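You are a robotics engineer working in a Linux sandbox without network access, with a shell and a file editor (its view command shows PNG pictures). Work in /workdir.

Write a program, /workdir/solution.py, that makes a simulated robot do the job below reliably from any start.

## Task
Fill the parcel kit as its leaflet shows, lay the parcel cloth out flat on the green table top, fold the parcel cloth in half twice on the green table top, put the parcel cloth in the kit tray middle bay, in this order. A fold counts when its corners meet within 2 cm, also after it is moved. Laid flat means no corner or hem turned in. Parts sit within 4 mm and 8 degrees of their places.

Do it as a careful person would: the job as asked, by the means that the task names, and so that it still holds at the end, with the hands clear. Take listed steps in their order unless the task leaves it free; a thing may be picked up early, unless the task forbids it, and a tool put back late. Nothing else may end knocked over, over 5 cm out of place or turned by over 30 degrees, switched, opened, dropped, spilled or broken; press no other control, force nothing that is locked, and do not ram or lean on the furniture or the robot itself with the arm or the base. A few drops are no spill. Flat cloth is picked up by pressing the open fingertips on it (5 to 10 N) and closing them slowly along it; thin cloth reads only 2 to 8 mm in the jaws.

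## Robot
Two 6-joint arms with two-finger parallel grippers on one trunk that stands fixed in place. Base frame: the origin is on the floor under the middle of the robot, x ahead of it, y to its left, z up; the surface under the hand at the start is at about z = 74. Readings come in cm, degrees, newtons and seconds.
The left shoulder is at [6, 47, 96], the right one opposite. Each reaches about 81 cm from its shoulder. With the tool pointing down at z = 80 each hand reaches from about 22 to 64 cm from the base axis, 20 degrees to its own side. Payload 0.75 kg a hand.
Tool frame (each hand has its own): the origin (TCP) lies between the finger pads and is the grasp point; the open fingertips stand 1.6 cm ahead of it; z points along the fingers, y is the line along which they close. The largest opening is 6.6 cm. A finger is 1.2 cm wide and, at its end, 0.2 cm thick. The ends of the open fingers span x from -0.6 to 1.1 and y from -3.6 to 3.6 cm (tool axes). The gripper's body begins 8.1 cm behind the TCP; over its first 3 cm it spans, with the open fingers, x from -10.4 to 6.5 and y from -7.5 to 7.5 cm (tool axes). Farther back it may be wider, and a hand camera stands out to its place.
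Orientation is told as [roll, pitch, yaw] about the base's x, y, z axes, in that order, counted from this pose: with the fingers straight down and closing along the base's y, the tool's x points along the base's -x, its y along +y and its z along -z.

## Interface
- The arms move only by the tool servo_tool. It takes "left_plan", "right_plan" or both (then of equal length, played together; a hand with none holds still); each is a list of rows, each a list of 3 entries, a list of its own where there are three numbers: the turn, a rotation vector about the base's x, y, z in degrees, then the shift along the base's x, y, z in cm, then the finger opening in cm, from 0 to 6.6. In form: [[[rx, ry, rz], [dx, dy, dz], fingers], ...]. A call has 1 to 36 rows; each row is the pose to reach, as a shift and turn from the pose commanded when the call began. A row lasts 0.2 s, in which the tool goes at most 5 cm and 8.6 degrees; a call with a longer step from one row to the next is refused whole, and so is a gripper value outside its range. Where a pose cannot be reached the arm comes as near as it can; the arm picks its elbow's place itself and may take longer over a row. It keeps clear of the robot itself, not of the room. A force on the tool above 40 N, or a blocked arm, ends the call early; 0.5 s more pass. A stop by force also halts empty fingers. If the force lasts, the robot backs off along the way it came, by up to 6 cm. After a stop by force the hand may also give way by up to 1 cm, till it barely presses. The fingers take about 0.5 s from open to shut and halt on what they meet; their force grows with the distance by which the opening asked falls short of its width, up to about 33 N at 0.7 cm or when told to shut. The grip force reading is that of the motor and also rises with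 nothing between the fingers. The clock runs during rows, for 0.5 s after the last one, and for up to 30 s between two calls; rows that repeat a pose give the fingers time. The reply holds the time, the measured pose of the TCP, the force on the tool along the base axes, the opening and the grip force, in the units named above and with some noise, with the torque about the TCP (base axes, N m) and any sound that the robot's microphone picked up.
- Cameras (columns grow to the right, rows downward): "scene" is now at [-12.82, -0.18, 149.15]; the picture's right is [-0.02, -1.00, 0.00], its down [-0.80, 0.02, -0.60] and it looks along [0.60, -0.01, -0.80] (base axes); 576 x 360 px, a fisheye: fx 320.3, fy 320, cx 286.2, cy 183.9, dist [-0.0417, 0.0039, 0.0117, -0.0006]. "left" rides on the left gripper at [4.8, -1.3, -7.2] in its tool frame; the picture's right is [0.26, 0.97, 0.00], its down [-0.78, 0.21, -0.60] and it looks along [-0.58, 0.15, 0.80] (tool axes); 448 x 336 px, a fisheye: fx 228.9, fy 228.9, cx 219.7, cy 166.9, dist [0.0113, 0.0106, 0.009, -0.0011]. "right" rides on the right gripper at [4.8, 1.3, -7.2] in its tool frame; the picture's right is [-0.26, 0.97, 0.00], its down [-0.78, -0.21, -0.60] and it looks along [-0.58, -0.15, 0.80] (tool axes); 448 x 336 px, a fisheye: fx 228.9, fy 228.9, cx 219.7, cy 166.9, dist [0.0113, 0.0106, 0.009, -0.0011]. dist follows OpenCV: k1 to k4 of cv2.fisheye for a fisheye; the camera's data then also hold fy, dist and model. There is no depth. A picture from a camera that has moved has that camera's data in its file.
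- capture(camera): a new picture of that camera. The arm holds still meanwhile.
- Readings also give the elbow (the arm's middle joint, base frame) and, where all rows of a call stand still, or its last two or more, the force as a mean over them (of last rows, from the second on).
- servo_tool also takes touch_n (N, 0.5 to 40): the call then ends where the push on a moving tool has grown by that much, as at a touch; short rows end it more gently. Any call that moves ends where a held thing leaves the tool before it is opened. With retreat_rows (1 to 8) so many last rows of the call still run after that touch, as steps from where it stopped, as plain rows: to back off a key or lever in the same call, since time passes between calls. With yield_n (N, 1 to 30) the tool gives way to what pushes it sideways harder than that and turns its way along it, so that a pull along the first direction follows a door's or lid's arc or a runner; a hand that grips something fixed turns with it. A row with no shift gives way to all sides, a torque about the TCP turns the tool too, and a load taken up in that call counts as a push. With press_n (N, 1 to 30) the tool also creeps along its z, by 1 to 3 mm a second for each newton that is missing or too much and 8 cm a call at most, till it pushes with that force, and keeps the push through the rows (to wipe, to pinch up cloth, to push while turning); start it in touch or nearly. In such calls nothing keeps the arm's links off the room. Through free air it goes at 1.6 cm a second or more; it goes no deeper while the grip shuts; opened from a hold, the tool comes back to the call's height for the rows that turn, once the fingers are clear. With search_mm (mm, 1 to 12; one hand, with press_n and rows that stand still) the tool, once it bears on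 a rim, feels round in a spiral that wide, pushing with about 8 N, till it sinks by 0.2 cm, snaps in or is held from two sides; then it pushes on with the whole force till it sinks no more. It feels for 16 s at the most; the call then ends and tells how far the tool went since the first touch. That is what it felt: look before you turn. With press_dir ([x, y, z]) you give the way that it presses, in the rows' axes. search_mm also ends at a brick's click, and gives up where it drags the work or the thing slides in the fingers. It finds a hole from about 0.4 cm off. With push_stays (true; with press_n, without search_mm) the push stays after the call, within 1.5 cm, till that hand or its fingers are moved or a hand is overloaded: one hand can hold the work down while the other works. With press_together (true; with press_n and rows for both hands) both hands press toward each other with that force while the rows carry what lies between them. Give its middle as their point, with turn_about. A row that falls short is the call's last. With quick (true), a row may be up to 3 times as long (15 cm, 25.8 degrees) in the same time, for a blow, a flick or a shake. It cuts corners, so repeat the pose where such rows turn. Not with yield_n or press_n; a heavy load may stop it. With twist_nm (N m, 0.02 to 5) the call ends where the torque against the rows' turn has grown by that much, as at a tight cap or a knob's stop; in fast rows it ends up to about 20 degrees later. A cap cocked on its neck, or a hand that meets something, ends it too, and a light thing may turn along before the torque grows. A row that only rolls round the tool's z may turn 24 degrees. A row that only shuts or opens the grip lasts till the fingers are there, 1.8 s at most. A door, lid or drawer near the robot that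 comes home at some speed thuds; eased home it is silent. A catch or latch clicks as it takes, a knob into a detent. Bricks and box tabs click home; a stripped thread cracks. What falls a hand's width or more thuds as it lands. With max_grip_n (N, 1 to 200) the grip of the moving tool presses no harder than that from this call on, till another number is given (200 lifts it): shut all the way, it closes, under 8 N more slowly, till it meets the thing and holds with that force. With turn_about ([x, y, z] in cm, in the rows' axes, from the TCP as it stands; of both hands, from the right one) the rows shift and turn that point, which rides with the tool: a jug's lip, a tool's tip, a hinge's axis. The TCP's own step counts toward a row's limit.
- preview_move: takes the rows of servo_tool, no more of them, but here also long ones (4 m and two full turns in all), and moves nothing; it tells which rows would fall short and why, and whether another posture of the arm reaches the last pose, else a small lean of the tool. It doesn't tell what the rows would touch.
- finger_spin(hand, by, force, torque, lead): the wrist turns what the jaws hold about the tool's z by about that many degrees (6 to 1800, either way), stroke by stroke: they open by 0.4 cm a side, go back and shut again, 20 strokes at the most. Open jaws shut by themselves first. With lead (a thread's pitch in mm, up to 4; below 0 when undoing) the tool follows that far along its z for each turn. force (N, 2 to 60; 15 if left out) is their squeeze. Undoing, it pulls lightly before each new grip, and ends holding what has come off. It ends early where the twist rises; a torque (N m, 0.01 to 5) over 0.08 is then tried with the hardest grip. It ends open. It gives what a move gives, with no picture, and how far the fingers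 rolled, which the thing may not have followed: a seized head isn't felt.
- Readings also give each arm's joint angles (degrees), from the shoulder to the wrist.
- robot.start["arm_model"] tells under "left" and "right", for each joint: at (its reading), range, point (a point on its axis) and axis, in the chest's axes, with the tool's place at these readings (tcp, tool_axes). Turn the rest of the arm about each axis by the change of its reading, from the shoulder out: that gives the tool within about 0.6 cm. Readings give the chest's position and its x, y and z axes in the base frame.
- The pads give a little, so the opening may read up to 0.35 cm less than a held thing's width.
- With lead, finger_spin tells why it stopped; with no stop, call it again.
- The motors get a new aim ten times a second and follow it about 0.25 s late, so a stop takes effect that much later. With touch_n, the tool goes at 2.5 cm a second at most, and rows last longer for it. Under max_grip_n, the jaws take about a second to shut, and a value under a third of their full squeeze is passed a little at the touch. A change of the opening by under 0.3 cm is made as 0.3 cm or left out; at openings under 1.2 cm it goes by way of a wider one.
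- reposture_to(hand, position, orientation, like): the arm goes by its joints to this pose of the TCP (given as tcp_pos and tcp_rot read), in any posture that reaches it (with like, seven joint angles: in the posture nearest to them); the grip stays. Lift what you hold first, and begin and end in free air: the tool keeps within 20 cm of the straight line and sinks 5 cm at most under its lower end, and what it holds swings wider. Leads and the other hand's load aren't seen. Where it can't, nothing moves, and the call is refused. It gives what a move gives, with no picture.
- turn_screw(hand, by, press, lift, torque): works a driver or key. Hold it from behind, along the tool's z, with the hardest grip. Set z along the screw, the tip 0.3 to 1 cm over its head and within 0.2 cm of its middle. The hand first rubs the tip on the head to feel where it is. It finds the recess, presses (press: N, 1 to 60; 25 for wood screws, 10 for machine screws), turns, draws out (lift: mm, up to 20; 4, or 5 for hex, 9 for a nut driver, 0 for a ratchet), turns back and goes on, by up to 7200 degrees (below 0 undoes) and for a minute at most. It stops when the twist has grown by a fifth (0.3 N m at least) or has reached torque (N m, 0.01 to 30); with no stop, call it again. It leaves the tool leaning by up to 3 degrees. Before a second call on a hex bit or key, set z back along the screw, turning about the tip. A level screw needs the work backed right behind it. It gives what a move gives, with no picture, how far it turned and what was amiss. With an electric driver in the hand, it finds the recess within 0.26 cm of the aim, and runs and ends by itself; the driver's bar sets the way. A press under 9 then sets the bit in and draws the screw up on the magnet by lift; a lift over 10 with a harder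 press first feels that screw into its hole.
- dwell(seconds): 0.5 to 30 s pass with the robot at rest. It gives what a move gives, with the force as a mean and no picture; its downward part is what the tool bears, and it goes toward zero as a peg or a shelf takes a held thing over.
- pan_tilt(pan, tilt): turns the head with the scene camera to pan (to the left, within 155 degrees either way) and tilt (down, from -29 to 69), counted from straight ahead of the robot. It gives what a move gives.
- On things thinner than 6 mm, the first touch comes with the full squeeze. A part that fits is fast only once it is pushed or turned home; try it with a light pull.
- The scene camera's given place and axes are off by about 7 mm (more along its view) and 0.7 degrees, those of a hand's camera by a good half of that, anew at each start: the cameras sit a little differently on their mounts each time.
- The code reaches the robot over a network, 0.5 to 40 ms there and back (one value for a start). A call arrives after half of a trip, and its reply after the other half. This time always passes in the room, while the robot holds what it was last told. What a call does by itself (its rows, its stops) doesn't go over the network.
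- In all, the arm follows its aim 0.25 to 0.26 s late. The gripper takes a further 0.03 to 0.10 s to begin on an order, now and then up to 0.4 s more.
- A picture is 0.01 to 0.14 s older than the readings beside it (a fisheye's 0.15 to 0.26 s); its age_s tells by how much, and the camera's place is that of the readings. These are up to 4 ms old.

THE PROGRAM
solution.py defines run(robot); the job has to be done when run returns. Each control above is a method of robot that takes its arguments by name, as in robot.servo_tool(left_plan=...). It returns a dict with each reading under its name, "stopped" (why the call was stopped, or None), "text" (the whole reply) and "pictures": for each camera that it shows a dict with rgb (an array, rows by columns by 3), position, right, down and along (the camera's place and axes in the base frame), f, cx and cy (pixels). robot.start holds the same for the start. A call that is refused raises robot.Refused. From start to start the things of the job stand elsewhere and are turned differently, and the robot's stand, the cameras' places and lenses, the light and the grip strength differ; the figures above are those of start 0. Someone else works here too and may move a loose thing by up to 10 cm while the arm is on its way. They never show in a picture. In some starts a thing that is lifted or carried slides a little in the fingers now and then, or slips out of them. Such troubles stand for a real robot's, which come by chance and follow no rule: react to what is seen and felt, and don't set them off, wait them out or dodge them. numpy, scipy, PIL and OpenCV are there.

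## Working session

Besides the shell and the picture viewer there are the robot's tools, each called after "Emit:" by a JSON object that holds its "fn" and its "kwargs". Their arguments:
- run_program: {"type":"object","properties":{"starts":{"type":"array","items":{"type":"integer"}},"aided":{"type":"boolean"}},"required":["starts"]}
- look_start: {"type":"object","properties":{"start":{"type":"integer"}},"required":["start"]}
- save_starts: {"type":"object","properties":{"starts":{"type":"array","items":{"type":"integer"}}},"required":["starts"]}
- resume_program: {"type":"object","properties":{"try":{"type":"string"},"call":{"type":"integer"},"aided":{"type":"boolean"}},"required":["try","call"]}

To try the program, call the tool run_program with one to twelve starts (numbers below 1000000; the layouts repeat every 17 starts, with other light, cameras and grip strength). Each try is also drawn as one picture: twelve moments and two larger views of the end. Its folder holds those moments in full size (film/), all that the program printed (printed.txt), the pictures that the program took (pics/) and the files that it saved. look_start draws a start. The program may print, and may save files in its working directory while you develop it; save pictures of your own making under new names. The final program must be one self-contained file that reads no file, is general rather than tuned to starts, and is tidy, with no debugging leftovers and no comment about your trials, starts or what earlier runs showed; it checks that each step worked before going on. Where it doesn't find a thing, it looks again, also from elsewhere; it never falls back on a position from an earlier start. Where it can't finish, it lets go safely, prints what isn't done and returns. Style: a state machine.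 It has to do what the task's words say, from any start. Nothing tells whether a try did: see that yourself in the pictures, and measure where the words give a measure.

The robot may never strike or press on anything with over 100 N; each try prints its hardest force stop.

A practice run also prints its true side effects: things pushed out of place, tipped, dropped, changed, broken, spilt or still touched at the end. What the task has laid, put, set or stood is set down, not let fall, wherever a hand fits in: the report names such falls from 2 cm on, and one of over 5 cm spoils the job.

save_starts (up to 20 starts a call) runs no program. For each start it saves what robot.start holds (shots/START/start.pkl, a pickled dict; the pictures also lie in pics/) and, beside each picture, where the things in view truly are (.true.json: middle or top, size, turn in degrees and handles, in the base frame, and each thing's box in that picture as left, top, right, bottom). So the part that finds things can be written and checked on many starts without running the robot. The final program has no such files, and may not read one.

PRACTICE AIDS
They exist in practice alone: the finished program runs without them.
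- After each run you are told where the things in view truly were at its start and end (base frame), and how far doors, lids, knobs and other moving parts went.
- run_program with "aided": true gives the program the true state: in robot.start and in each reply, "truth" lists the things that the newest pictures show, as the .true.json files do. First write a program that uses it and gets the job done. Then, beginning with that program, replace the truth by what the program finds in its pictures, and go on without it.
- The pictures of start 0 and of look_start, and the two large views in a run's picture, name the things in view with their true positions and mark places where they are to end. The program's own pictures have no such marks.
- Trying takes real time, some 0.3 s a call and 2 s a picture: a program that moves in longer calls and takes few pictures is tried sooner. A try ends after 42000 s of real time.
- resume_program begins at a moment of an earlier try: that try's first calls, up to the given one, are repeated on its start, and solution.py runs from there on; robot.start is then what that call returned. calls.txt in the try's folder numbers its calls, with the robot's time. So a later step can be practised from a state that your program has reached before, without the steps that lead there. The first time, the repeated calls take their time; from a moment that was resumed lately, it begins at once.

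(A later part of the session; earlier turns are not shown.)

Emit:
{"fn": "run_program", "kwargs": {"starts": [233,234,235,236,237,238,239,240,241,242,243,244], "aided": true}}

```text
start 233: the program ran to its end; ended at 889 s after 452 calls; force stops 0; side effects: none; picture: runs/035_start233/film.png
truly, at the start (base frame, cm): black foam block middle [45.0, 39.2, 76.0], turned -116.0 degrees; pink foam block middle [42.1, 23.9, 76.0], turned 91.0 degrees; thread reel middle [30.2, 8.1, 77.1], turned 162.0 degrees; gum bottle middle [25.1, -11.0, 77.9], turned -71.0 degrees; gum bottle middle [31.2, 15.9, 77.9], turned 106.0 degrees; thread reel middle [48.7, 12.5, 77.1], turned -43.0 degrees; candle middle [40.6, 12.1, 78.2], turned -106.0 degrees; wax stick middle [37.6, 1.9, 74.8], turned -92.0 degrees; parcel seal middle [50.5, -19.6, 78.2], turned -143.0 degrees; wax stick middle [33.3, -5.6, 74.8], turned -87.0 degrees; candle middle [38.4, -19.1, 78.2], turned -88.0 degrees; parcel cloth middle [54.6, -5.9, 75.7], its own corners [[46.3, 1.2, 74.1], [58.4, -0.5, 74.1], [68.8, -11.8, 74.1], [47.3, -19.0, 74.1]], 33% lying open; green table top top [52.0, -10.0, 74.0], turned -90.0 degrees; kit tray middle bay top [39.0, -43.0, 74.4], turned -90.0 degrees; kit tray middle [39.0, -43.0, 75.5], turned -90.0 degrees
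truly, at the end (base frame, cm): black foam block middle [38.4, -30.5, 76.4], turned 90.0 degrees; pink foam block middle [38.3, -55.4, 76.4], turned -90.0 degrees; thread reel middle [47.4, -30.5, 77.5], turned 117.0 degrees; gum bottle middle [41.3, -30.5, 78.3], turned -132.0 degrees; gum bottle middle [35.4, -30.5, 78.3], turned 13.0 degrees; thread reel middle [29.5, -30.5, 77.5], turned -103.0 degrees; candle middle [28.9, -55.4, 78.6], turned -122.0 degrees; wax stick middle [33.6, -55.4, 78.9], turned -92.0 degrees; parcel seal middle [38.4, -55.4, 78.6], turned 156.0 degrees; wax stick middle [42.9, -55.4, 78.9], turned 0.0 degrees; candle middle [47.7, -55.3, 78.6], turned -134.0 degrees; parcel cloth middle [39.3, 10.4, 74.2], its own corners [[24.6, 29.7, 74.8], [51.0, 28.8, 74.1], [53.8, -9.5, 74.1], [24.4, -10.5, 74.1]], 95% lying open; green table top top [52.0, -10.0, 74.0], turned -90.0 degrees; kit tray middle bay top [38.4, -42.9, 74.4], turned -90.0 degrees; parcel kit leaflet middle [69.0, 31.0, 87.3], turned -91.0 degrees; kit tray middle [38.4, -42.9, 75.5], turned -90.0 degrees
the cloth is not flat yet: a side is 17.6 cm off its length
draw out: the cloth has been moved
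the cloth is not flat yet: a side is 20.0 cm off its length
the cloth is not flat yet: a side is 6.9 cm off its length
the cloth is not flat yet: a side is 1.8 cm off its length
pull: the cloth has been moved
the cloth is not flat yet: a side is 3.0 cm off its length
the cloth is not flat yet: a side is 2.0 cm off its length
the cloth is not flat yet: a corner is turned in
the cloth is not flat yet: a corner is turned in

start 234: the program ran to its end; ended at 1129 s after 563 calls; force stops 0; side effects: none; picture: runs/035_start234/film.png
truly, at the start (base frame, cm): black foam block middle [35.4, 33.7, 76.0], turned -70.0 degrees; pink foam block middle [34.2, 15.3, 76.0], turned -90.0 degrees; thread reel middle [23.3, 3.3, 77.1], turned -104.0 degrees; gum bottle middle [21.7, -17.8, 77.9], turned -96.0 degrees; gum bottle middle [31.2, -15.9, 77.9], turned -68.0 degrees; thread reel middle [40.5, 2.3, 77.1], turned 10.0 degrees; candle middle [27.2, 9.4, 78.2], turned -64.0 degrees; wax stick middle [24.2, -9.3, 74.8], turned -98.0 degrees; parcel seal middle [47.2, -26.3, 78.2], turned -16.0 degrees; wax stick middle [28.6, -3.6, 74.8], turned -95.0 degrees; candle middle [30.4, -28.2, 78.2], turned -122.0 degrees; parcel cloth middle [49.3, -12.6, 75.8], its own corners [[40.0, -7.3, 74.1], [52.5, -7.7, 74.1], [62.2, -18.0, 74.1], [47.2, -25.0, 74.1]], 32% lying open; green table top top [47.0, -15.0, 74.0], turned -90.0 degrees; kit tray middle bay top [34.0, -48.0, 74.4], turned -90.0 degrees; kit tray middle [34.0, -48.0, 75.5], turned -90.0 degrees
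truly, at the end (base frame, cm): black foam block middle [33.7, -35.7, 76.4], turned 90.0 degrees; pink foam block middle [33.6, -60.5, 76.4], turned 90.0 degrees; thread reel middle [42.8, -35.8, 77.5], turned -164.0 degrees; gum bottle middle [36.7, -35.8, 78.3], turned -127.0 degrees; gum bottle middle [30.8, -35.7, 78.3], turned -83.0 degrees; thread reel middle [24.8, -35.6, 77.5], turned -80.0 degrees; candle middle [24.3, -60.5, 78.6], turned 157.0 degrees; wax stick middle [38.4, -60.5, 78.9], turned -178.0 degrees; parcel seal middle [33.6, -60.5, 78.6], turned -77.0 degrees; wax stick middle [28.9, -60.6, 78.9], turned -180.0 degrees; candle middle [43.0, -60.5, 78.6], turned -180.0 degrees; parcel cloth middle [34.2, -4.5, 74.4], its own corners [[26.5, 5.0, 74.5], [27.0, 5.1, 74.1], [26.8, 4.4, 75.3], [26.9, 5.3, 74.8]], 27% lying open; green table top top [47.0, -15.0, 74.0], turned -90.0 degrees; kit tray middle bay top [33.7, -48.1, 74.4], turned -90.0 degrees; kit tray middle [33.7, -48.1, 75.5], turned -90.0 degrees; parcel kit leaflet middle [62.7, 26.8, 87.3], turned -91.0 degrees
the cloth is not flat yet: a side is 18.5 cm off its length
the cloth is not flat yet: a side is 6.2 cm off its length
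the cloth is not flat yet: a side is 12.3 cm off its length
the cloth is not flat yet: a side is 2.9 cm off its length
the cloth is not flat yet: a side is 3.5 cm off its length
pull: a move was stopped: the arm fell short
the cloth is not flat yet: a side is 3.6 cm off its length
the cloth is not flat yet: a side is 1.5 cm off its length
the cloth is not flat yet: a side is 2.3 cm off its length
the cloth is not flat yet: a side is 1.8 cm off its length
the cloth is not flat yet: a side is 4.2 cm off its length

start 235: the program ran to its end; ended at 1001 s after 510 calls; force stops 0; side effects: none; picture: runs/035_start235/film.png
truly, at the start (base frame, cm): black foam block middle [33.9, 39.2, 76.0], turned -18.0 degrees; pink foam block middle [40.1, 20.0, 76.0], turned -93.0 degrees; thread reel middle [35.8, 2.8, 77.1], turned 96.0 degrees; gum bottle middle [40.6, -11.8, 77.9], turned 53.0 degrees; gum bottle middle [50.0, -21.5, 77.9], turned 114.0 degrees; thread reel middle [50.4, 6.5, 77.1], turned 137.0 degrees; candle middle [30.1, 11.3, 78.2], turned -57.0 degrees; wax stick middle [29.9, -12.8, 74.8], turned -119.0 degrees; parcel seal middle [26.5, -23.3, 78.2], turned -70.0 degrees; wax stick middle [30.3, -1.2, 74.8], turned -88.0 degrees; candle middle [37.7, -18.4, 78.2], turned -79.0 degrees; parcel cloth middle [45.9, -5.6, 75.7], its own corners [[37.1, -0.6, 74.1], [49.9, 1.9, 75.1], [62.4, -4.8, 74.1], [40.7, -17.6, 74.4]], 31% lying open; green table top top [52.0, -10.0, 74.0], turned -90.0 degrees; kit tray middle bay top [39.0, -43.0, 74.4], turned -90.0 degrees; kit tray middle [39.0, -43.0, 75.5], turned -90.0 degrees; parcel kit leaflet middle [67.7, 24.4, 87.3], turned -91.0 degrees
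truly, at the end (base frame, cm): black foam block middle [38.9, -30.4, 76.4], turned 89.0 degrees; pink foam block middle [38.7, -55.4, 76.4], turned 89.0 degrees; thread reel middle [47.9, -30.5, 77.5], turned 52.0 degrees; gum bottle middle [41.8, -30.5, 78.3], turned -22.0 degrees; gum bottle middle [35.9, -30.4, 78.3], turned 113.0 degrees; thread reel middle [29.9, -30.4, 77.5], turned -164.0 degrees; candle middle [29.4, -55.3, 78.6], turned -177.0 degrees; wax stick middle [43.4, -55.4, 78.9], turned 0.0 degrees; parcel seal middle [38.7, -55.4, 78.6], turned 140.0 degrees; wax stick middle [34.0, -55.2, 78.9], turned -1.0 degrees; candle middle [48.1, -55.5, 78.6], turned -139.0 degrees; parcel cloth middle [40.5, -41.8, 75.0], its own corners [[49.6, -34.6, 74.5], [51.0, -36.4, 74.5], [49.0, -35.2, 74.9], [51.2, -35.7, 75.9]], 25% lying open; green table top top [52.0, -10.0, 74.0], turned -90.0 degrees; kit tray middle bay top [38.7, -43.0, 74.4], turned -91.0 degrees; kit tray middle [38.7, -43.0, 75.5], turned -91.0 degrees; foam corner middle [13.6, 87.0, 75.8], turned -90.0 degrees
the cloth is not flat yet: a side is 19.0 cm off its length
the cloth is not flat yet: a side is 8.6 cm off its length
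the cloth is not flat yet: a side is 2.6 cm off its length

start 236: the program ran to its end; ended at 1179 s after 589 calls; force stops 0; side effects: none; picture: runs/035_start236/film.png
truly, at the start (base frame, cm): black foam block middle [33.5, 23.7, 76.0], turned -89.0 degrees; pink foam block middle [33.8, 16.5, 76.0], turned -91.0 degrees; thread reel middle [43.5, 37.5, 77.1], turned -130.0 degrees; gum bottle middle [21.9, 7.8, 77.9], turned -46.0 degrees; gum bottle middle [38.7, -25.7, 77.9], turned 80.0 degrees; thread reel middle [44.3, 1.6, 77.1], turned -8.0 degrees; candle middle [23.2, 2.6, 78.2], turned -62.0 degrees; wax stick middle [20.0, -5.3, 74.8], turned -95.0 degrees; parcel seal middle [45.1, -27.8, 78.2], turned 179.0 degrees; wax stick middle [29.5, -16.0, 74.8], turned -128.0 degrees; candle middle [39.1, -19.0, 78.2], turned -69.0 degrees; parcel cloth middle [43.3, -11.6, 75.9], its own corners [[33.7, -7.9, 74.1], [47.0, -3.4, 74.3], [58.7, -14.0, 74.1], [45.5, -15.8, 75.9]], 26% lying open; green table top top [47.0, -15.0, 74.0], turned -90.0 degrees; kit tray middle bay top [34.0, -48.0, 74.4], turned -90.0 degrees; kit tray middle [34.0, -48.0, 75.5], turned -90.0 degrees; parcel kit leaflet middle [66.9, 27.0, 87.3], turned -90.0 degrees
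truly, at the end (base frame, cm): black foam block middle [33.6, -35.6, 76.4], turned 90.0 degrees; pink foam block middle [33.5, -60.5, 76.4], turned 90.0 degrees; thread reel middle [24.6, -35.7, 77.5], turned 154.0 degrees; gum bottle middle [30.5, -35.7, 78.3], turned -92.0 degrees; gum bottle middle [36.6, -35.6, 78.3], turned 110.0 degrees; thread reel middle [42.7, -35.7, 77.5], turned -39.0 degrees; candle middle [24.1, -60.5, 78.6], turned -168.0 degrees; wax stick middle [28.8, -60.5, 78.9], turned -180.0 degrees; parcel seal middle [33.5, -60.6, 78.6], turned 118.0 degrees; wax stick middle [38.3, -60.5, 78.9], turned -180.0 degrees; candle middle [42.9, -60.5, 78.6], turned -129.0 degrees; parcel cloth middle [35.8, -46.7, 75.0], its own corners [[45.3, -39.3, 74.7], [45.5, -40.1, 74.5], [44.5, -39.7, 75.9], [46.1, -39.9, 75.4]], 25% lying open; green table top top [47.0, -15.0, 74.0], turned -90.0 degrees; kit tray middle bay top [33.6, -48.1, 74.4], turned -90.0 degrees; kit tray middle [33.6, -48.1, 75.5], turned -90.0 degrees; folded orange t-shirt middle [30.1, 84.2, 77.5], turned -89.0 degrees
the cloth is not flat yet: a side is 18.8 cm off its length
the cloth is not flat yet: a side is 6.2 cm off its length
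the cloth is not flat yet: a side is 4.3 cm off its length
the cloth is not flat yet: a side is 3.3 cm off its length
the cloth is not flat yet: a side is 1.9 cm off its length
the cloth is not flat yet: a corner is turned in
the cloth is not flat yet: a corner is turned in
the cloth is not flat yet: a corner is turned in

start 237: the program ran to its end; ended at 1020 s after 523 calls; force stops 0; side effects: none; picture: runs/035_start237/film.png
truly, at the start (base frame, cm): black foam block middle [38.9, 38.5, 76.0], turned 119.0 degrees; pink foam block middle [39.6, 18.9, 76.0], turned -91.0 degrees; thread reel middle [28.8, -19.0, 77.1], turned -137.0 degrees; gum bottle middle [35.3, -15.6, 77.9], turned -76.0 degrees; gum bottle middle [42.1, -21.8, 77.9], turned 29.0 degrees; thread reel middle [51.1, 12.4, 77.1], turned -103.0 degrees; candle middle [39.2, 7.7, 78.2], turned -85.0 degrees; wax stick middle [25.3, 2.3, 74.8], turned -101.0 degrees; parcel seal middle [44.9, 10.1, 78.2], turned 86.0 degrees; wax stick middle [33.5, 4.5, 74.8], turned -89.0 degrees; candle middle [34.9, -9.0, 78.2], turned -121.0 degrees; parcel cloth middle [50.7, -5.8, 75.7], its own corners [[41.7, -1.6, 74.1], [53.7, 2.6, 74.8], [65.0, -8.8, 74.1], [46.8, -19.1, 74.1]], 30% lying open; green table top top [52.0, -10.0, 74.0], turned -90.0 degrees; kit tray middle bay top [39.0, -43.0, 74.4], turned -90.0 degrees; kit tray middle [39.0, -43.0, 75.5], turned -90.0 degrees; parcel kit leaflet middle [68.6, 26.5, 87.3], turned -87.0 degrees
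truly, at the end (base frame, cm): black foam block middle [38.3, -30.8, 76.4], turned -90.0 degrees; pink foam block middle [38.3, -55.8, 76.4], turned -90.0 degrees; thread reel middle [47.3, -30.7, 77.5], turned -166.0 degrees; gum bottle middle [41.3, -30.8, 78.3], turned -123.0 degrees; gum bottle middle [35.3, -30.8, 78.3], turned -1.0 degrees; thread reel middle [29.3, -30.8, 77.5], turned -162.0 degrees; candle middle [47.7, -55.8, 78.6], turned -161.0 degrees; wax stick middle [33.6, -55.7, 78.9], turned -90.0 degrees; parcel seal middle [38.3, -55.7, 78.6], turned 131.0 degrees; wax stick middle [43.0, -55.7, 78.9], turned 0.0 degrees; candle middle [29.0, -55.7, 78.6], turned 163.0 degrees; parcel cloth middle [40.2, -41.5, 74.8], its own corners [[50.0, -34.2, 74.7], [49.7, -34.6, 74.5], [48.9, -34.3, 75.9], [50.3, -34.3, 75.6]], 25% lying open; green table top top [52.0, -10.0, 74.0], turned -90.0 degrees; kit tray middle bay top [38.4, -43.2, 74.4], turned -90.0 degrees; kit tray middle [38.4, -43.2, 75.5], turned -90.0 degrees; foam corner middle [13.6, 87.0, 75.8], turned -90.0 degrees
the cloth is not flat yet: a side is 18.8 cm off its length
the cloth is not flat yet: a side is 6.1 cm off its length
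the cloth is not flat yet: a side is 3.1 cm off its length

start 238: the program ran to its end; ended at 1202 s after 611 calls; force stops 0; side effects: none; picture: runs/035_start238/film.png
truly, at the start (base frame, cm): black foam block middle [31.9, 47.0, 76.0], turned 25.0 degrees; pink foam block middle [37.4, 27.6, 76.0], turned -78.0 degrees; thread reel middle [31.7, 17.3, 77.1], turned -95.0 degrees; gum bottle middle [49.0, -13.1, 77.9], turned -147.0 degrees; gum bottle middle [25.4, 0.3, 77.9], turned 121.0 degrees; thread reel middle [44.3, 42.9, 77.1], turned 8.0 degrees; candle middle [20.9, 21.2, 78.2], turned -86.0 degrees; wax stick middle [23.5, 11.9, 74.8], turned -105.0 degrees; parcel seal middle [37.6, 17.2, 78.2], turned 145.0 degrees; wax stick middle [32.1, -0.3, 74.8], turned -114.0 degrees; candle middle [42.1, -8.7, 78.2], turned -118.0 degrees; parcel cloth middle [46.1, 7.1, 75.7], its own corners [[35.1, 14.5, 74.1], [46.9, 14.5, 74.1], [61.2, 4.0, 74.1], [42.1, -6.3, 74.1]], 32% lying open; green table top top [47.0, 0.0, 74.0], turned -90.0 degrees; kit tray middle bay top [34.0, -33.0, 74.4], turned -90.0 degrees; parcel kit leaflet middle [62.1, 37.2, 87.3], turned -89.0 degrees; kit tray middle [34.0, -33.0, 75.5], turned -90.0 degrees
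truly, at the end (base frame, cm): black foam block middle [33.5, -20.7, 76.4], turned 91.0 degrees; pink foam block middle [34.0, -45.6, 76.4], turned 91.0 degrees; thread reel middle [24.5, -21.0, 77.5], turned -48.0 degrees; gum bottle middle [36.5, -20.7, 78.3], turned -145.0 degrees; gum bottle middle [30.5, -20.8, 78.3], turned 47.0 degrees; thread reel middle [42.4, -20.5, 77.5], turned -79.0 degrees; candle middle [24.7, -45.8, 78.6], turned -55.0 degrees; wax stick middle [29.3, -45.8, 78.9], turned -178.0 degrees; parcel seal middle [34.0, -45.6, 78.6], turned 57.0 degrees; wax stick middle [38.7, -45.5, 78.9], turned -179.0 degrees; candle middle [43.5, -45.5, 78.6], turned -161.0 degrees; parcel cloth middle [35.6, -31.5, 74.9], its own corners [[45.4, -24.5, 74.8], [45.6, -25.3, 74.5], [44.0, -24.1, 75.9], [45.6, -24.3, 75.7]], 25% lying open; green table top top [47.0, 0.0, 74.0], turned -90.0 degrees; kit tray middle bay top [33.8, -33.1, 74.4], turned -89.0 degrees; kit tray middle [33.8, -33.1, 75.5], turned -89.0 degrees
the cloth is not flat yet: a side is 15.9 cm off its length
the cloth is not flat yet: a side is 6.9 cm off its length
the cloth is not flat yet: a side is 2.6 cm off its length
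the cloth is not flat yet: a side is 3.3 cm off its length
the cloth is not flat yet: a side is 3.1 cm off its length
the cloth is not flat yet: a side is 2.4 cm off its length
the cloth is not flat yet: a side is 2.0 cm off its length

start 239: the program ran to its end; ended at 1122 s after 540 calls; force stops 0; side effects: none; picture: runs/035_start239/film.png
truly, at the start (base frame, cm): black foam block middle [43.4, 33.8, 76.0], turned 112.0 degrees; pink foam block middle [38.5, 21.0, 76.0], turned -90.0 degrees; thread reel middle [47.9, 7.8, 77.1], turned 174.0 degrees; gum bottle middle [61.9, 2.1, 77.9], turned 175.0 degrees; gum bottle middle [26.3, -19.1, 77.9], turned 176.0 degrees; thread reel middle [35.5, 4.4, 77.1], turned -180.0 degrees; candle middle [48.0, 14.8, 78.2], turned -116.0 degrees; wax stick middle [29.7, -11.0, 74.8], turned -60.0 degrees; parcel seal middle [43.2, -13.5, 78.2], turned -95.0 degrees; wax stick middle [31.2, 2.0, 74.8], turned -93.0 degrees; candle middle [49.1, -23.9, 78.2], turned -61.0 degrees; parcel cloth middle [49.8, -8.8, 75.8], its own corners [[39.7, -5.3, 74.1], [52.9, -4.4, 74.1], [65.2, -11.8, 74.1], [43.9, -18.6, 74.1]], 29% lying open; green table top top [52.0, -10.0, 74.0], turned -90.0 degrees; kit tray middle bay top [39.0, -43.0, 74.4], turned -90.0 degrees; kit tray middle [39.0, -43.0, 75.5], turned -90.0 degrees
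truly, at the end (base frame, cm): black foam block middle [38.7, -30.6, 76.4], turned -90.0 degrees; pink foam block middle [38.9, -55.6, 76.4], turned 90.0 degrees; thread reel middle [29.7, -30.6, 77.5], turned 97.0 degrees; gum bottle middle [35.7, -30.6, 78.3], turned 86.0 degrees; gum bottle middle [41.8, -30.5, 78.3], turned -138.0 degrees; thread reel middle [47.7, -30.6, 77.5], turned 138.0 degrees; candle middle [29.5, -55.6, 78.6], turned 124.0 degrees; wax stick middle [43.6, -55.5, 78.9], turned 0.0 degrees; parcel seal middle [38.9, -55.5, 78.6], turned -65.0 degrees; wax stick middle [34.2, -55.6, 78.9], turned -1.0 degrees; candle middle [48.2, -55.5, 78.6], turned -105.0 degrees; parcel cloth middle [39.1, 8.6, 74.1], its own corners [[54.1, 27.3, 74.1], [26.5, 28.3, 75.3], [23.8, -10.1, 74.5], [52.9, -12.6, 75.3]], 95% lying open; green table top top [52.0, -10.0, 74.0], turned -90.0 degrees; kit tray middle bay top [38.8, -43.2, 74.4], turned -90.0 degrees; parcel kit leaflet middle [70.2, 30.9, 87.3], turned -92.0 degrees; kit tray middle [38.8, -43.2, 75.5], turned -90.0 degrees
the cloth is not flat yet: a side is 18.4 cm off its length
the cloth is not flat yet: a side is 6.4 cm off its length
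the cloth is not flat yet: a side is 4.4 cm off its length
the cloth is not flat yet: a side is 2.1 cm off its length
the cloth is not flat yet: a side is 2.7 cm off its length
the cloth is not flat yet: a side is 1.4 cm off its length
the cloth is not flat yet: a side is 1.6 cm off its length
the cloth is not flat yet: a side is 3.0 cm off its length
the cloth is not flat yet: a side is 1.7 cm off its length
the cloth is not flat yet: a corner is turned in
the cloth is not flat yet: a corner is turned in

start 240: the program ran to its end; ended at 1126 s after 584 calls; force stops 0; side effects: none; picture: runs/035_start240/film.png
truly, at the start (base frame, cm): black foam block middle [32.3, 42.0, 76.0], turned 111.0 degrees; pink foam block middle [33.7, 26.3, 76.0], turned -101.0 degrees; thread reel middle [33.6, 12.0, 77.1], turned -100.0 degrees; gum bottle middle [25.6, -10.5, 77.9], turned -49.0 degrees; gum bottle middle [32.4, 3.3, 77.9], turned -4.0 degrees; thread reel middle [40.3, 15.9, 77.1], turned -24.0 degrees; candle middle [33.8, 18.0, 78.2], turned -54.0 degrees; wax stick middle [21.4, 7.4, 74.8], turned -69.0 degrees; parcel seal middle [32.8, -9.0, 78.2], turned -156.0 degrees; wax stick middle [27.4, 7.0, 74.8], turned -98.0 degrees; candle middle [40.1, -18.1, 78.2], turned -63.0 degrees; parcel cloth middle [47.6, -1.3, 75.6], its own corners [[36.9, 3.0, 74.1], [51.6, 6.9, 74.1], [60.7, -6.3, 74.1], [43.6, -14.5, 74.3]], 31% lying open; green table top top [47.0, -5.0, 74.0], turned -90.0 degrees; kit tray middle bay top [34.0, -38.0, 74.4], turned -90.0 degrees; parcel kit leaflet middle [61.5, 32.9, 87.3], turned -91.0 degrees; kit tray middle [34.0, -38.0, 75.5], turned -90.0 degrees
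truly, at the end (base frame, cm): black foam block middle [32.8, -25.6, 76.4], turned -91.0 degrees; pink foam block middle [32.5, -50.5, 76.4], turned 89.0 degrees; thread reel middle [41.8, -25.7, 77.5], turned -160.0 degrees; gum bottle middle [35.8, -25.6, 78.3], turned -83.0 degrees; gum bottle middle [29.7, -25.6, 78.3], turned -48.0 degrees; thread reel middle [23.9, -25.6, 77.5], turned -69.0 degrees; candle middle [23.2, -50.4, 78.6], turned -135.0 degrees; wax stick middle [37.3, -50.6, 78.9], turned 180.0 degrees; parcel seal middle [32.4, -50.5, 78.6], turned 144.0 degrees; wax stick middle [27.9, -50.4, 78.9], turned -180.0 degrees; candle middle [42.0, -50.6, 78.6], turned -110.0 degrees; parcel cloth middle [33.9, -37.5, 74.8], its own corners [[44.3, -30.8, 74.6], [44.5, -31.4, 74.5], [43.2, -31.2, 75.8], [44.0, -31.1, 75.3]], 26% lying open; green table top top [47.0, -5.0, 74.0], turned -90.0 degrees; kit tray middle bay top [32.7, -38.0, 74.4], turned -91.0 degrees; kit tray middle [32.7, -38.0, 75.5], turned -91.0 degrees
take: a move was stopped: stopped in row 5 (right hand): the held thing left the tool; the commanded pose is now the measured one
the cloth is not flat yet: a side is 18.7 cm off its length
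the cloth is not flat yet: a side is 3.8 cm off its length
the cloth is not flat yet: a side is 2.0 cm off its length

start 241: the program ran to its end; ended at 1154 s after 579 calls; force stops 0; side effects: none; picture: runs/035_start241/film.png
truly, at the start (base frame, cm): black foam block middle [38.5, 30.0, 76.0], turned -82.0 degrees; pink foam block middle [33.2, 17.3, 76.0], turned -87.0 degrees; thread reel middle [36.3, 5.9, 77.1], turned 78.0 degrees; gum bottle middle [35.8, -22.2, 77.9], turned -14.0 degrees; gum bottle middle [25.3, -24.5, 77.9], turned 9.0 degrees; thread reel middle [50.0, 10.5, 77.1], turned -76.0 degrees; candle middle [24.9, 7.0, 78.2], turned -88.0 degrees; wax stick middle [20.5, -5.8, 74.8], turned -104.0 degrees; parcel seal middle [35.0, -13.2, 78.2], turned -97.0 degrees; wax stick middle [29.3, -1.7, 74.8], turned -125.0 degrees; candle middle [34.7, -28.9, 78.2], turned -58.0 degrees; parcel cloth middle [48.1, -9.7, 75.9], its own corners [[36.3, -4.2, 74.1], [50.5, -5.1, 74.1], [65.4, -6.2, 74.1], [46.7, -25.4, 74.1]], 35% lying open; green table top top [47.0, -15.0, 74.0], turned -90.0 degrees; kit tray middle bay top [34.0, -48.0, 74.4], turned -90.0 degrees; kit tray middle [34.0, -48.0, 75.5], turned -90.0 degrees
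truly, at the end (base frame, cm): black foam block middle [33.5, -35.4, 76.4], turned 90.0 degrees; pink foam block middle [33.4, -60.3, 76.4], turned 90.0 degrees; thread reel middle [42.5, -35.3, 77.5], turned 33.0 degrees; gum bottle middle [30.5, -35.3, 78.3], turned -30.0 degrees; gum bottle middle [36.6, -35.4, 78.3], turned -21.0 degrees; thread reel middle [24.5, -35.4, 77.5], turned 178.0 degrees; candle middle [24.1, -60.3, 78.6], turned 167.0 degrees; wax stick middle [28.8, -60.3, 78.9], turned 1.0 degrees; parcel seal middle [33.3, -60.2, 78.6], turned -171.0 degrees; wax stick middle [38.1, -60.2, 78.9], turned -179.0 degrees; candle middle [42.8, -60.2, 78.6], turned -103.0 degrees; parcel cloth middle [61.6, -46.2, 74.4], its own corners [[71.3, -38.9, 74.5], [71.1, -39.5, 74.3], [71.3, -39.4, 75.2], [71.9, -39.1, 75.1]], 27% lying open; green table top top [47.0, -15.0, 74.0], turned -90.0 degrees; kit tray middle bay top [33.5, -47.9, 74.4], turned -90.0 degrees; parcel tag box middle [69.0, -70.0, 76.5], turned -87.0 degrees; kit tray middle [33.5, -47.9, 75.5], turned -90.0 degrees
the cloth is not flat yet: a side is 15.4 cm off its length
the cloth is not flat yet: a side is 4.6 cm off its length
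the cloth is not flat yet: a side is 3.3 cm off its length
the cloth is not flat yet: a side is 6.8 cm off its length
the cloth is not flat yet: a side is 3.9 cm off its length
the cloth is not flat yet: a side is 6.9 cm off its length
the cloth is not flat yet: a side is 1.8 cm off its length
the cloth is not flat yet: a side is 1.7 cm off its length
the cloth is not flat yet: a side is 1.7 cm off its length

start 242: the program ran to its end; ended at 1028 s after 515 calls; force stops 0; side effects: none; picture: runs/035_start242/film.png
truly, at the start (base frame, cm): black foam block middle [34.6, 28.5, 76.0], turned -29.0 degrees; pink foam block middle [44.1, 10.7, 76.0], turned 91.0 degrees; thread reel middle [36.7, -10.2, 77.1], turned -113.0 degrees; gum bottle middle [24.9, -26.0, 77.9], turned -90.0 degrees; gum bottle middle [37.6, -17.0, 77.9], turned 96.0 degrees; thread reel middle [46.1, -0.2, 77.1], turned 143.0 degrees; candle middle [31.5, 3.2, 78.2], turned -71.0 degrees; wax stick middle [28.0, -5.2, 74.8], turned -84.0 degrees; parcel seal middle [44.0, -33.4, 78.2], turned 18.0 degrees; wax stick middle [30.2, -17.0, 74.8], turned -86.0 degrees; candle middle [36.1, -27.7, 78.2], turned -84.0 degrees; parcel cloth middle [53.4, -18.7, 75.8], its own corners [[43.5, -16.7, 74.1], [53.2, -10.1, 74.1], [69.5, -18.0, 74.1], [50.0, -32.7, 74.2]], 32% lying open; green table top top [52.0, -20.0, 74.0], turned -90.0 degrees; kit tray middle bay top [39.0, -53.0, 74.4], turned -90.0 degrees; kit tray middle [39.0, -53.0, 75.5], turned -90.0 degrees; parcel kit leaflet middle [68.7, 14.4, 87.3], turned -92.0 degrees
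truly, at the end (base frame, cm): black foam block middle [38.5, -40.8, 76.4], turned 90.0 degrees; pink foam block middle [38.5, -65.7, 76.4], turned 90.0 degrees; thread reel middle [47.4, -40.7, 77.5], turned -159.0 degrees; gum bottle middle [41.5, -40.8, 78.3], turned -104.0 degrees; gum bottle middle [35.4, -40.8, 78.3], turned 83.0 degrees; thread reel middle [29.4, -40.9, 77.5], turned 98.0 degrees; candle middle [47.9, -65.7, 78.6], turned -160.0 degrees; wax stick middle [43.2, -65.7, 78.9], turned 2.0 degrees; parcel seal middle [38.4, -65.7, 78.6], turned -27.0 degrees; wax stick middle [33.8, -65.7, 78.9], turned -180.0 degrees; candle middle [29.2, -65.9, 78.6], turned -158.0 degrees; parcel cloth middle [40.5, -51.6, 74.8], its own corners [[49.8, -44.1, 74.8], [49.9, -44.2, 74.5], [49.1, -44.1, 75.8], [50.0, -44.0, 75.2]], 25% lying open; green table top top [52.0, -20.0, 74.0], turned -90.0 degrees; kit tray middle bay top [38.6, -53.2, 74.4], turned -90.0 degrees; kit tray middle [38.6, -53.2, 75.5], turned -90.0 degrees; foam corner middle [13.6, 77.0, 75.8], turned -90.0 degrees
the cloth is not flat yet: a side is 17.5 cm off its length
the cloth is not flat yet: a side is 8.4 cm off its length
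the cloth is not flat yet: a side is 5.3 cm off its length
the cloth is not flat yet: a side is 1.6 cm off its length

start 243: the program ran to its end; ended at 1083 s after 566 calls; force stops 0; side effects: none; picture: runs/035_start243/film.png
truly, at the start (base frame, cm): black foam block middle [33.0, 23.9, 76.0], turned -80.0 degrees; pink foam block middle [32.8, 12.7, 76.0], turned -84.0 degrees; thread reel middle [30.7, 2.5, 77.1], turned 83.0 degrees; gum bottle middle [22.6, -16.5, 77.9], turned -58.0 degrees; gum bottle middle [24.3, -25.6, 77.9], turned 27.0 degrees; thread reel middle [37.9, 34.9, 77.1], turned 47.0 degrees; candle middle [27.1, -5.0, 78.2], turned -80.0 degrees; wax stick middle [20.2, -2.3, 74.8], turned -81.0 degrees; parcel seal middle [38.4, -29.4, 78.2], turned 10.0 degrees; wax stick middle [32.7, -18.0, 74.8], turned -103.0 degrees; candle middle [28.3, -17.1, 78.2], turned -99.0 degrees; parcel cloth middle [46.9, -6.4, 76.0], its own corners [[37.2, -3.4, 74.1], [48.6, 1.3, 75.8], [61.5, -9.3, 74.1], [43.2, -18.3, 74.1]], 27% lying open; green table top top [47.0, -15.0, 74.0], turned -90.0 degrees; kit tray middle bay top [34.0, -48.0, 74.4], turned -90.0 degrees; kit tray middle [34.0, -48.0, 75.5], turned -90.0 degrees; parcel kit leaflet middle [59.1, 18.5, 87.3], turned -94.0 degrees
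truly, at the end (base frame, cm): black foam block middle [33.4, -35.4, 76.4], turned 90.0 degrees; pink foam block middle [33.5, -60.3, 76.4], turned 90.0 degrees; thread reel middle [42.4, -35.4, 77.5], turned 39.0 degrees; gum bottle middle [30.3, -35.4, 78.3], turned -72.0 degrees; gum bottle middle [36.3, -35.5, 78.3], turned -2.0 degrees; thread reel middle [24.3, -35.5, 77.5], turned -42.0 degrees; candle middle [24.0, -60.3, 78.6], turned 174.0 degrees; wax stick middle [28.7, -60.4, 78.9], turned -179.0 degrees; parcel seal middle [33.4, -60.3, 78.6], turned -49.0 degrees; wax stick middle [38.1, -60.3, 78.9], turned -89.0 degrees; candle middle [42.9, -60.2, 78.6], turned -173.0 degrees; parcel cloth middle [36.6, -46.1, 75.1], its own corners [[45.1, -38.3, 74.8], [45.8, -38.7, 74.5], [43.7, -38.3, 75.1], [45.8, -39.1, 77.2]], 23% lying open; green table top top [47.0, -15.0, 74.0], turned -90.0 degrees; kit tray middle bay top [33.5, -47.8, 74.4], turned -90.0 degrees; kit tray middle [33.5, -47.8, 75.5], turned -90.0 degrees; folded orange t-shirt middle [30.1, 84.2, 77.5], turned -89.0 degrees
the cloth is not flat yet: a side is 15.8 cm off its length
the cloth is not flat yet: a side is 5.7 cm off its length
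the cloth is not flat yet: a side is 3.4 cm off its length

start 244: the program ran to its end; ended at 1092 s after 551 calls; force stops 0; side effects: none; picture: runs/035_start244/film.png
truly, at the start (base frame, cm): black foam block middle [35.0, 28.9, 76.0], turned -90.0 degrees; pink foam block middle [36.2, 20.6, 76.0], turned -90.0 degrees; thread reel middle [30.2, 9.5, 77.1], turned 5.0 degrees; gum bottle middle [37.3, -2.6, 77.9], turned -96.0 degrees; gum bottle middle [34.2, -12.4, 77.9], turned -114.0 degrees; thread reel middle [43.5, 13.3, 77.1], turned 149.0 degrees; candle middle [40.0, 5.7, 78.2], turned -70.0 degrees; wax stick middle [26.4, -4.1, 74.8], turned -55.0 degrees; parcel seal middle [25.0, -13.8, 78.2], turned -7.0 degrees; wax stick middle [32.9, -0.4, 74.8], turned -92.0 degrees; candle middle [41.2, -16.3, 78.2], turned -77.0 degrees; parcel cloth middle [49.4, -9.0, 75.7], its own corners [[41.0, -3.5, 74.1], [54.0, -3.9, 74.2], [65.0, -10.4, 74.1], [43.3, -20.0, 74.1]], 30% lying open; green table top top [52.0, -10.0, 74.0], turned -90.0 degrees; kit tray middle bay top [39.0, -43.0, 74.4], turned -90.0 degrees; kit tray middle [39.0, -43.0, 75.5], turned -90.0 degrees
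truly, at the end (base frame, cm): black foam block middle [38.4, -30.7, 76.4], turned 90.0 degrees; pink foam block middle [38.3, -55.6, 76.4], turned 90.0 degrees; thread reel middle [47.3, -30.8, 77.5], turned -40.0 degrees; gum bottle middle [35.4, -30.7, 78.3], turned -126.0 degrees; gum bottle middle [41.3, -30.6, 78.3], turned -143.0 degrees; thread reel middle [29.4, -30.6, 77.5], turned 89.0 degrees; candle middle [28.8, -55.6, 78.6], turned 171.0 degrees; wax stick middle [42.9, -55.6, 78.9], turned 89.0 degrees; parcel seal middle [38.2, -55.6, 78.6], turned -82.0 degrees; wax stick middle [33.5, -55.5, 78.9], turned 180.0 degrees; candle middle [47.7, -55.6, 78.6], turned -137.0 degrees; parcel cloth middle [40.4, -41.8, 75.0], its own corners [[48.6, -34.1, 74.6], [49.9, -35.1, 74.5], [48.4, -33.7, 75.9], [49.5, -33.9, 76.2]], 25% lying open; green table top top [52.0, -10.0, 74.0], turned -90.0 degrees; kit tray middle bay top [38.4, -43.1, 74.4], turned -90.0 degrees; kit tray middle [38.4, -43.1, 75.5], turned -90.0 degrees; foam corner middle [13.6, 87.0, 75.8], turned -90.0 degrees
the cloth is not flat yet: a side is 16.9 cm off its length
the cloth is not flat yet: a side is 6.0 cm off its length
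the cloth is not flat yet: a side is 3.9 cm off its length
the cloth is not flat yet: a side is not straight
the cloth is not flat yet: a side is 1.4 cm off its length
```

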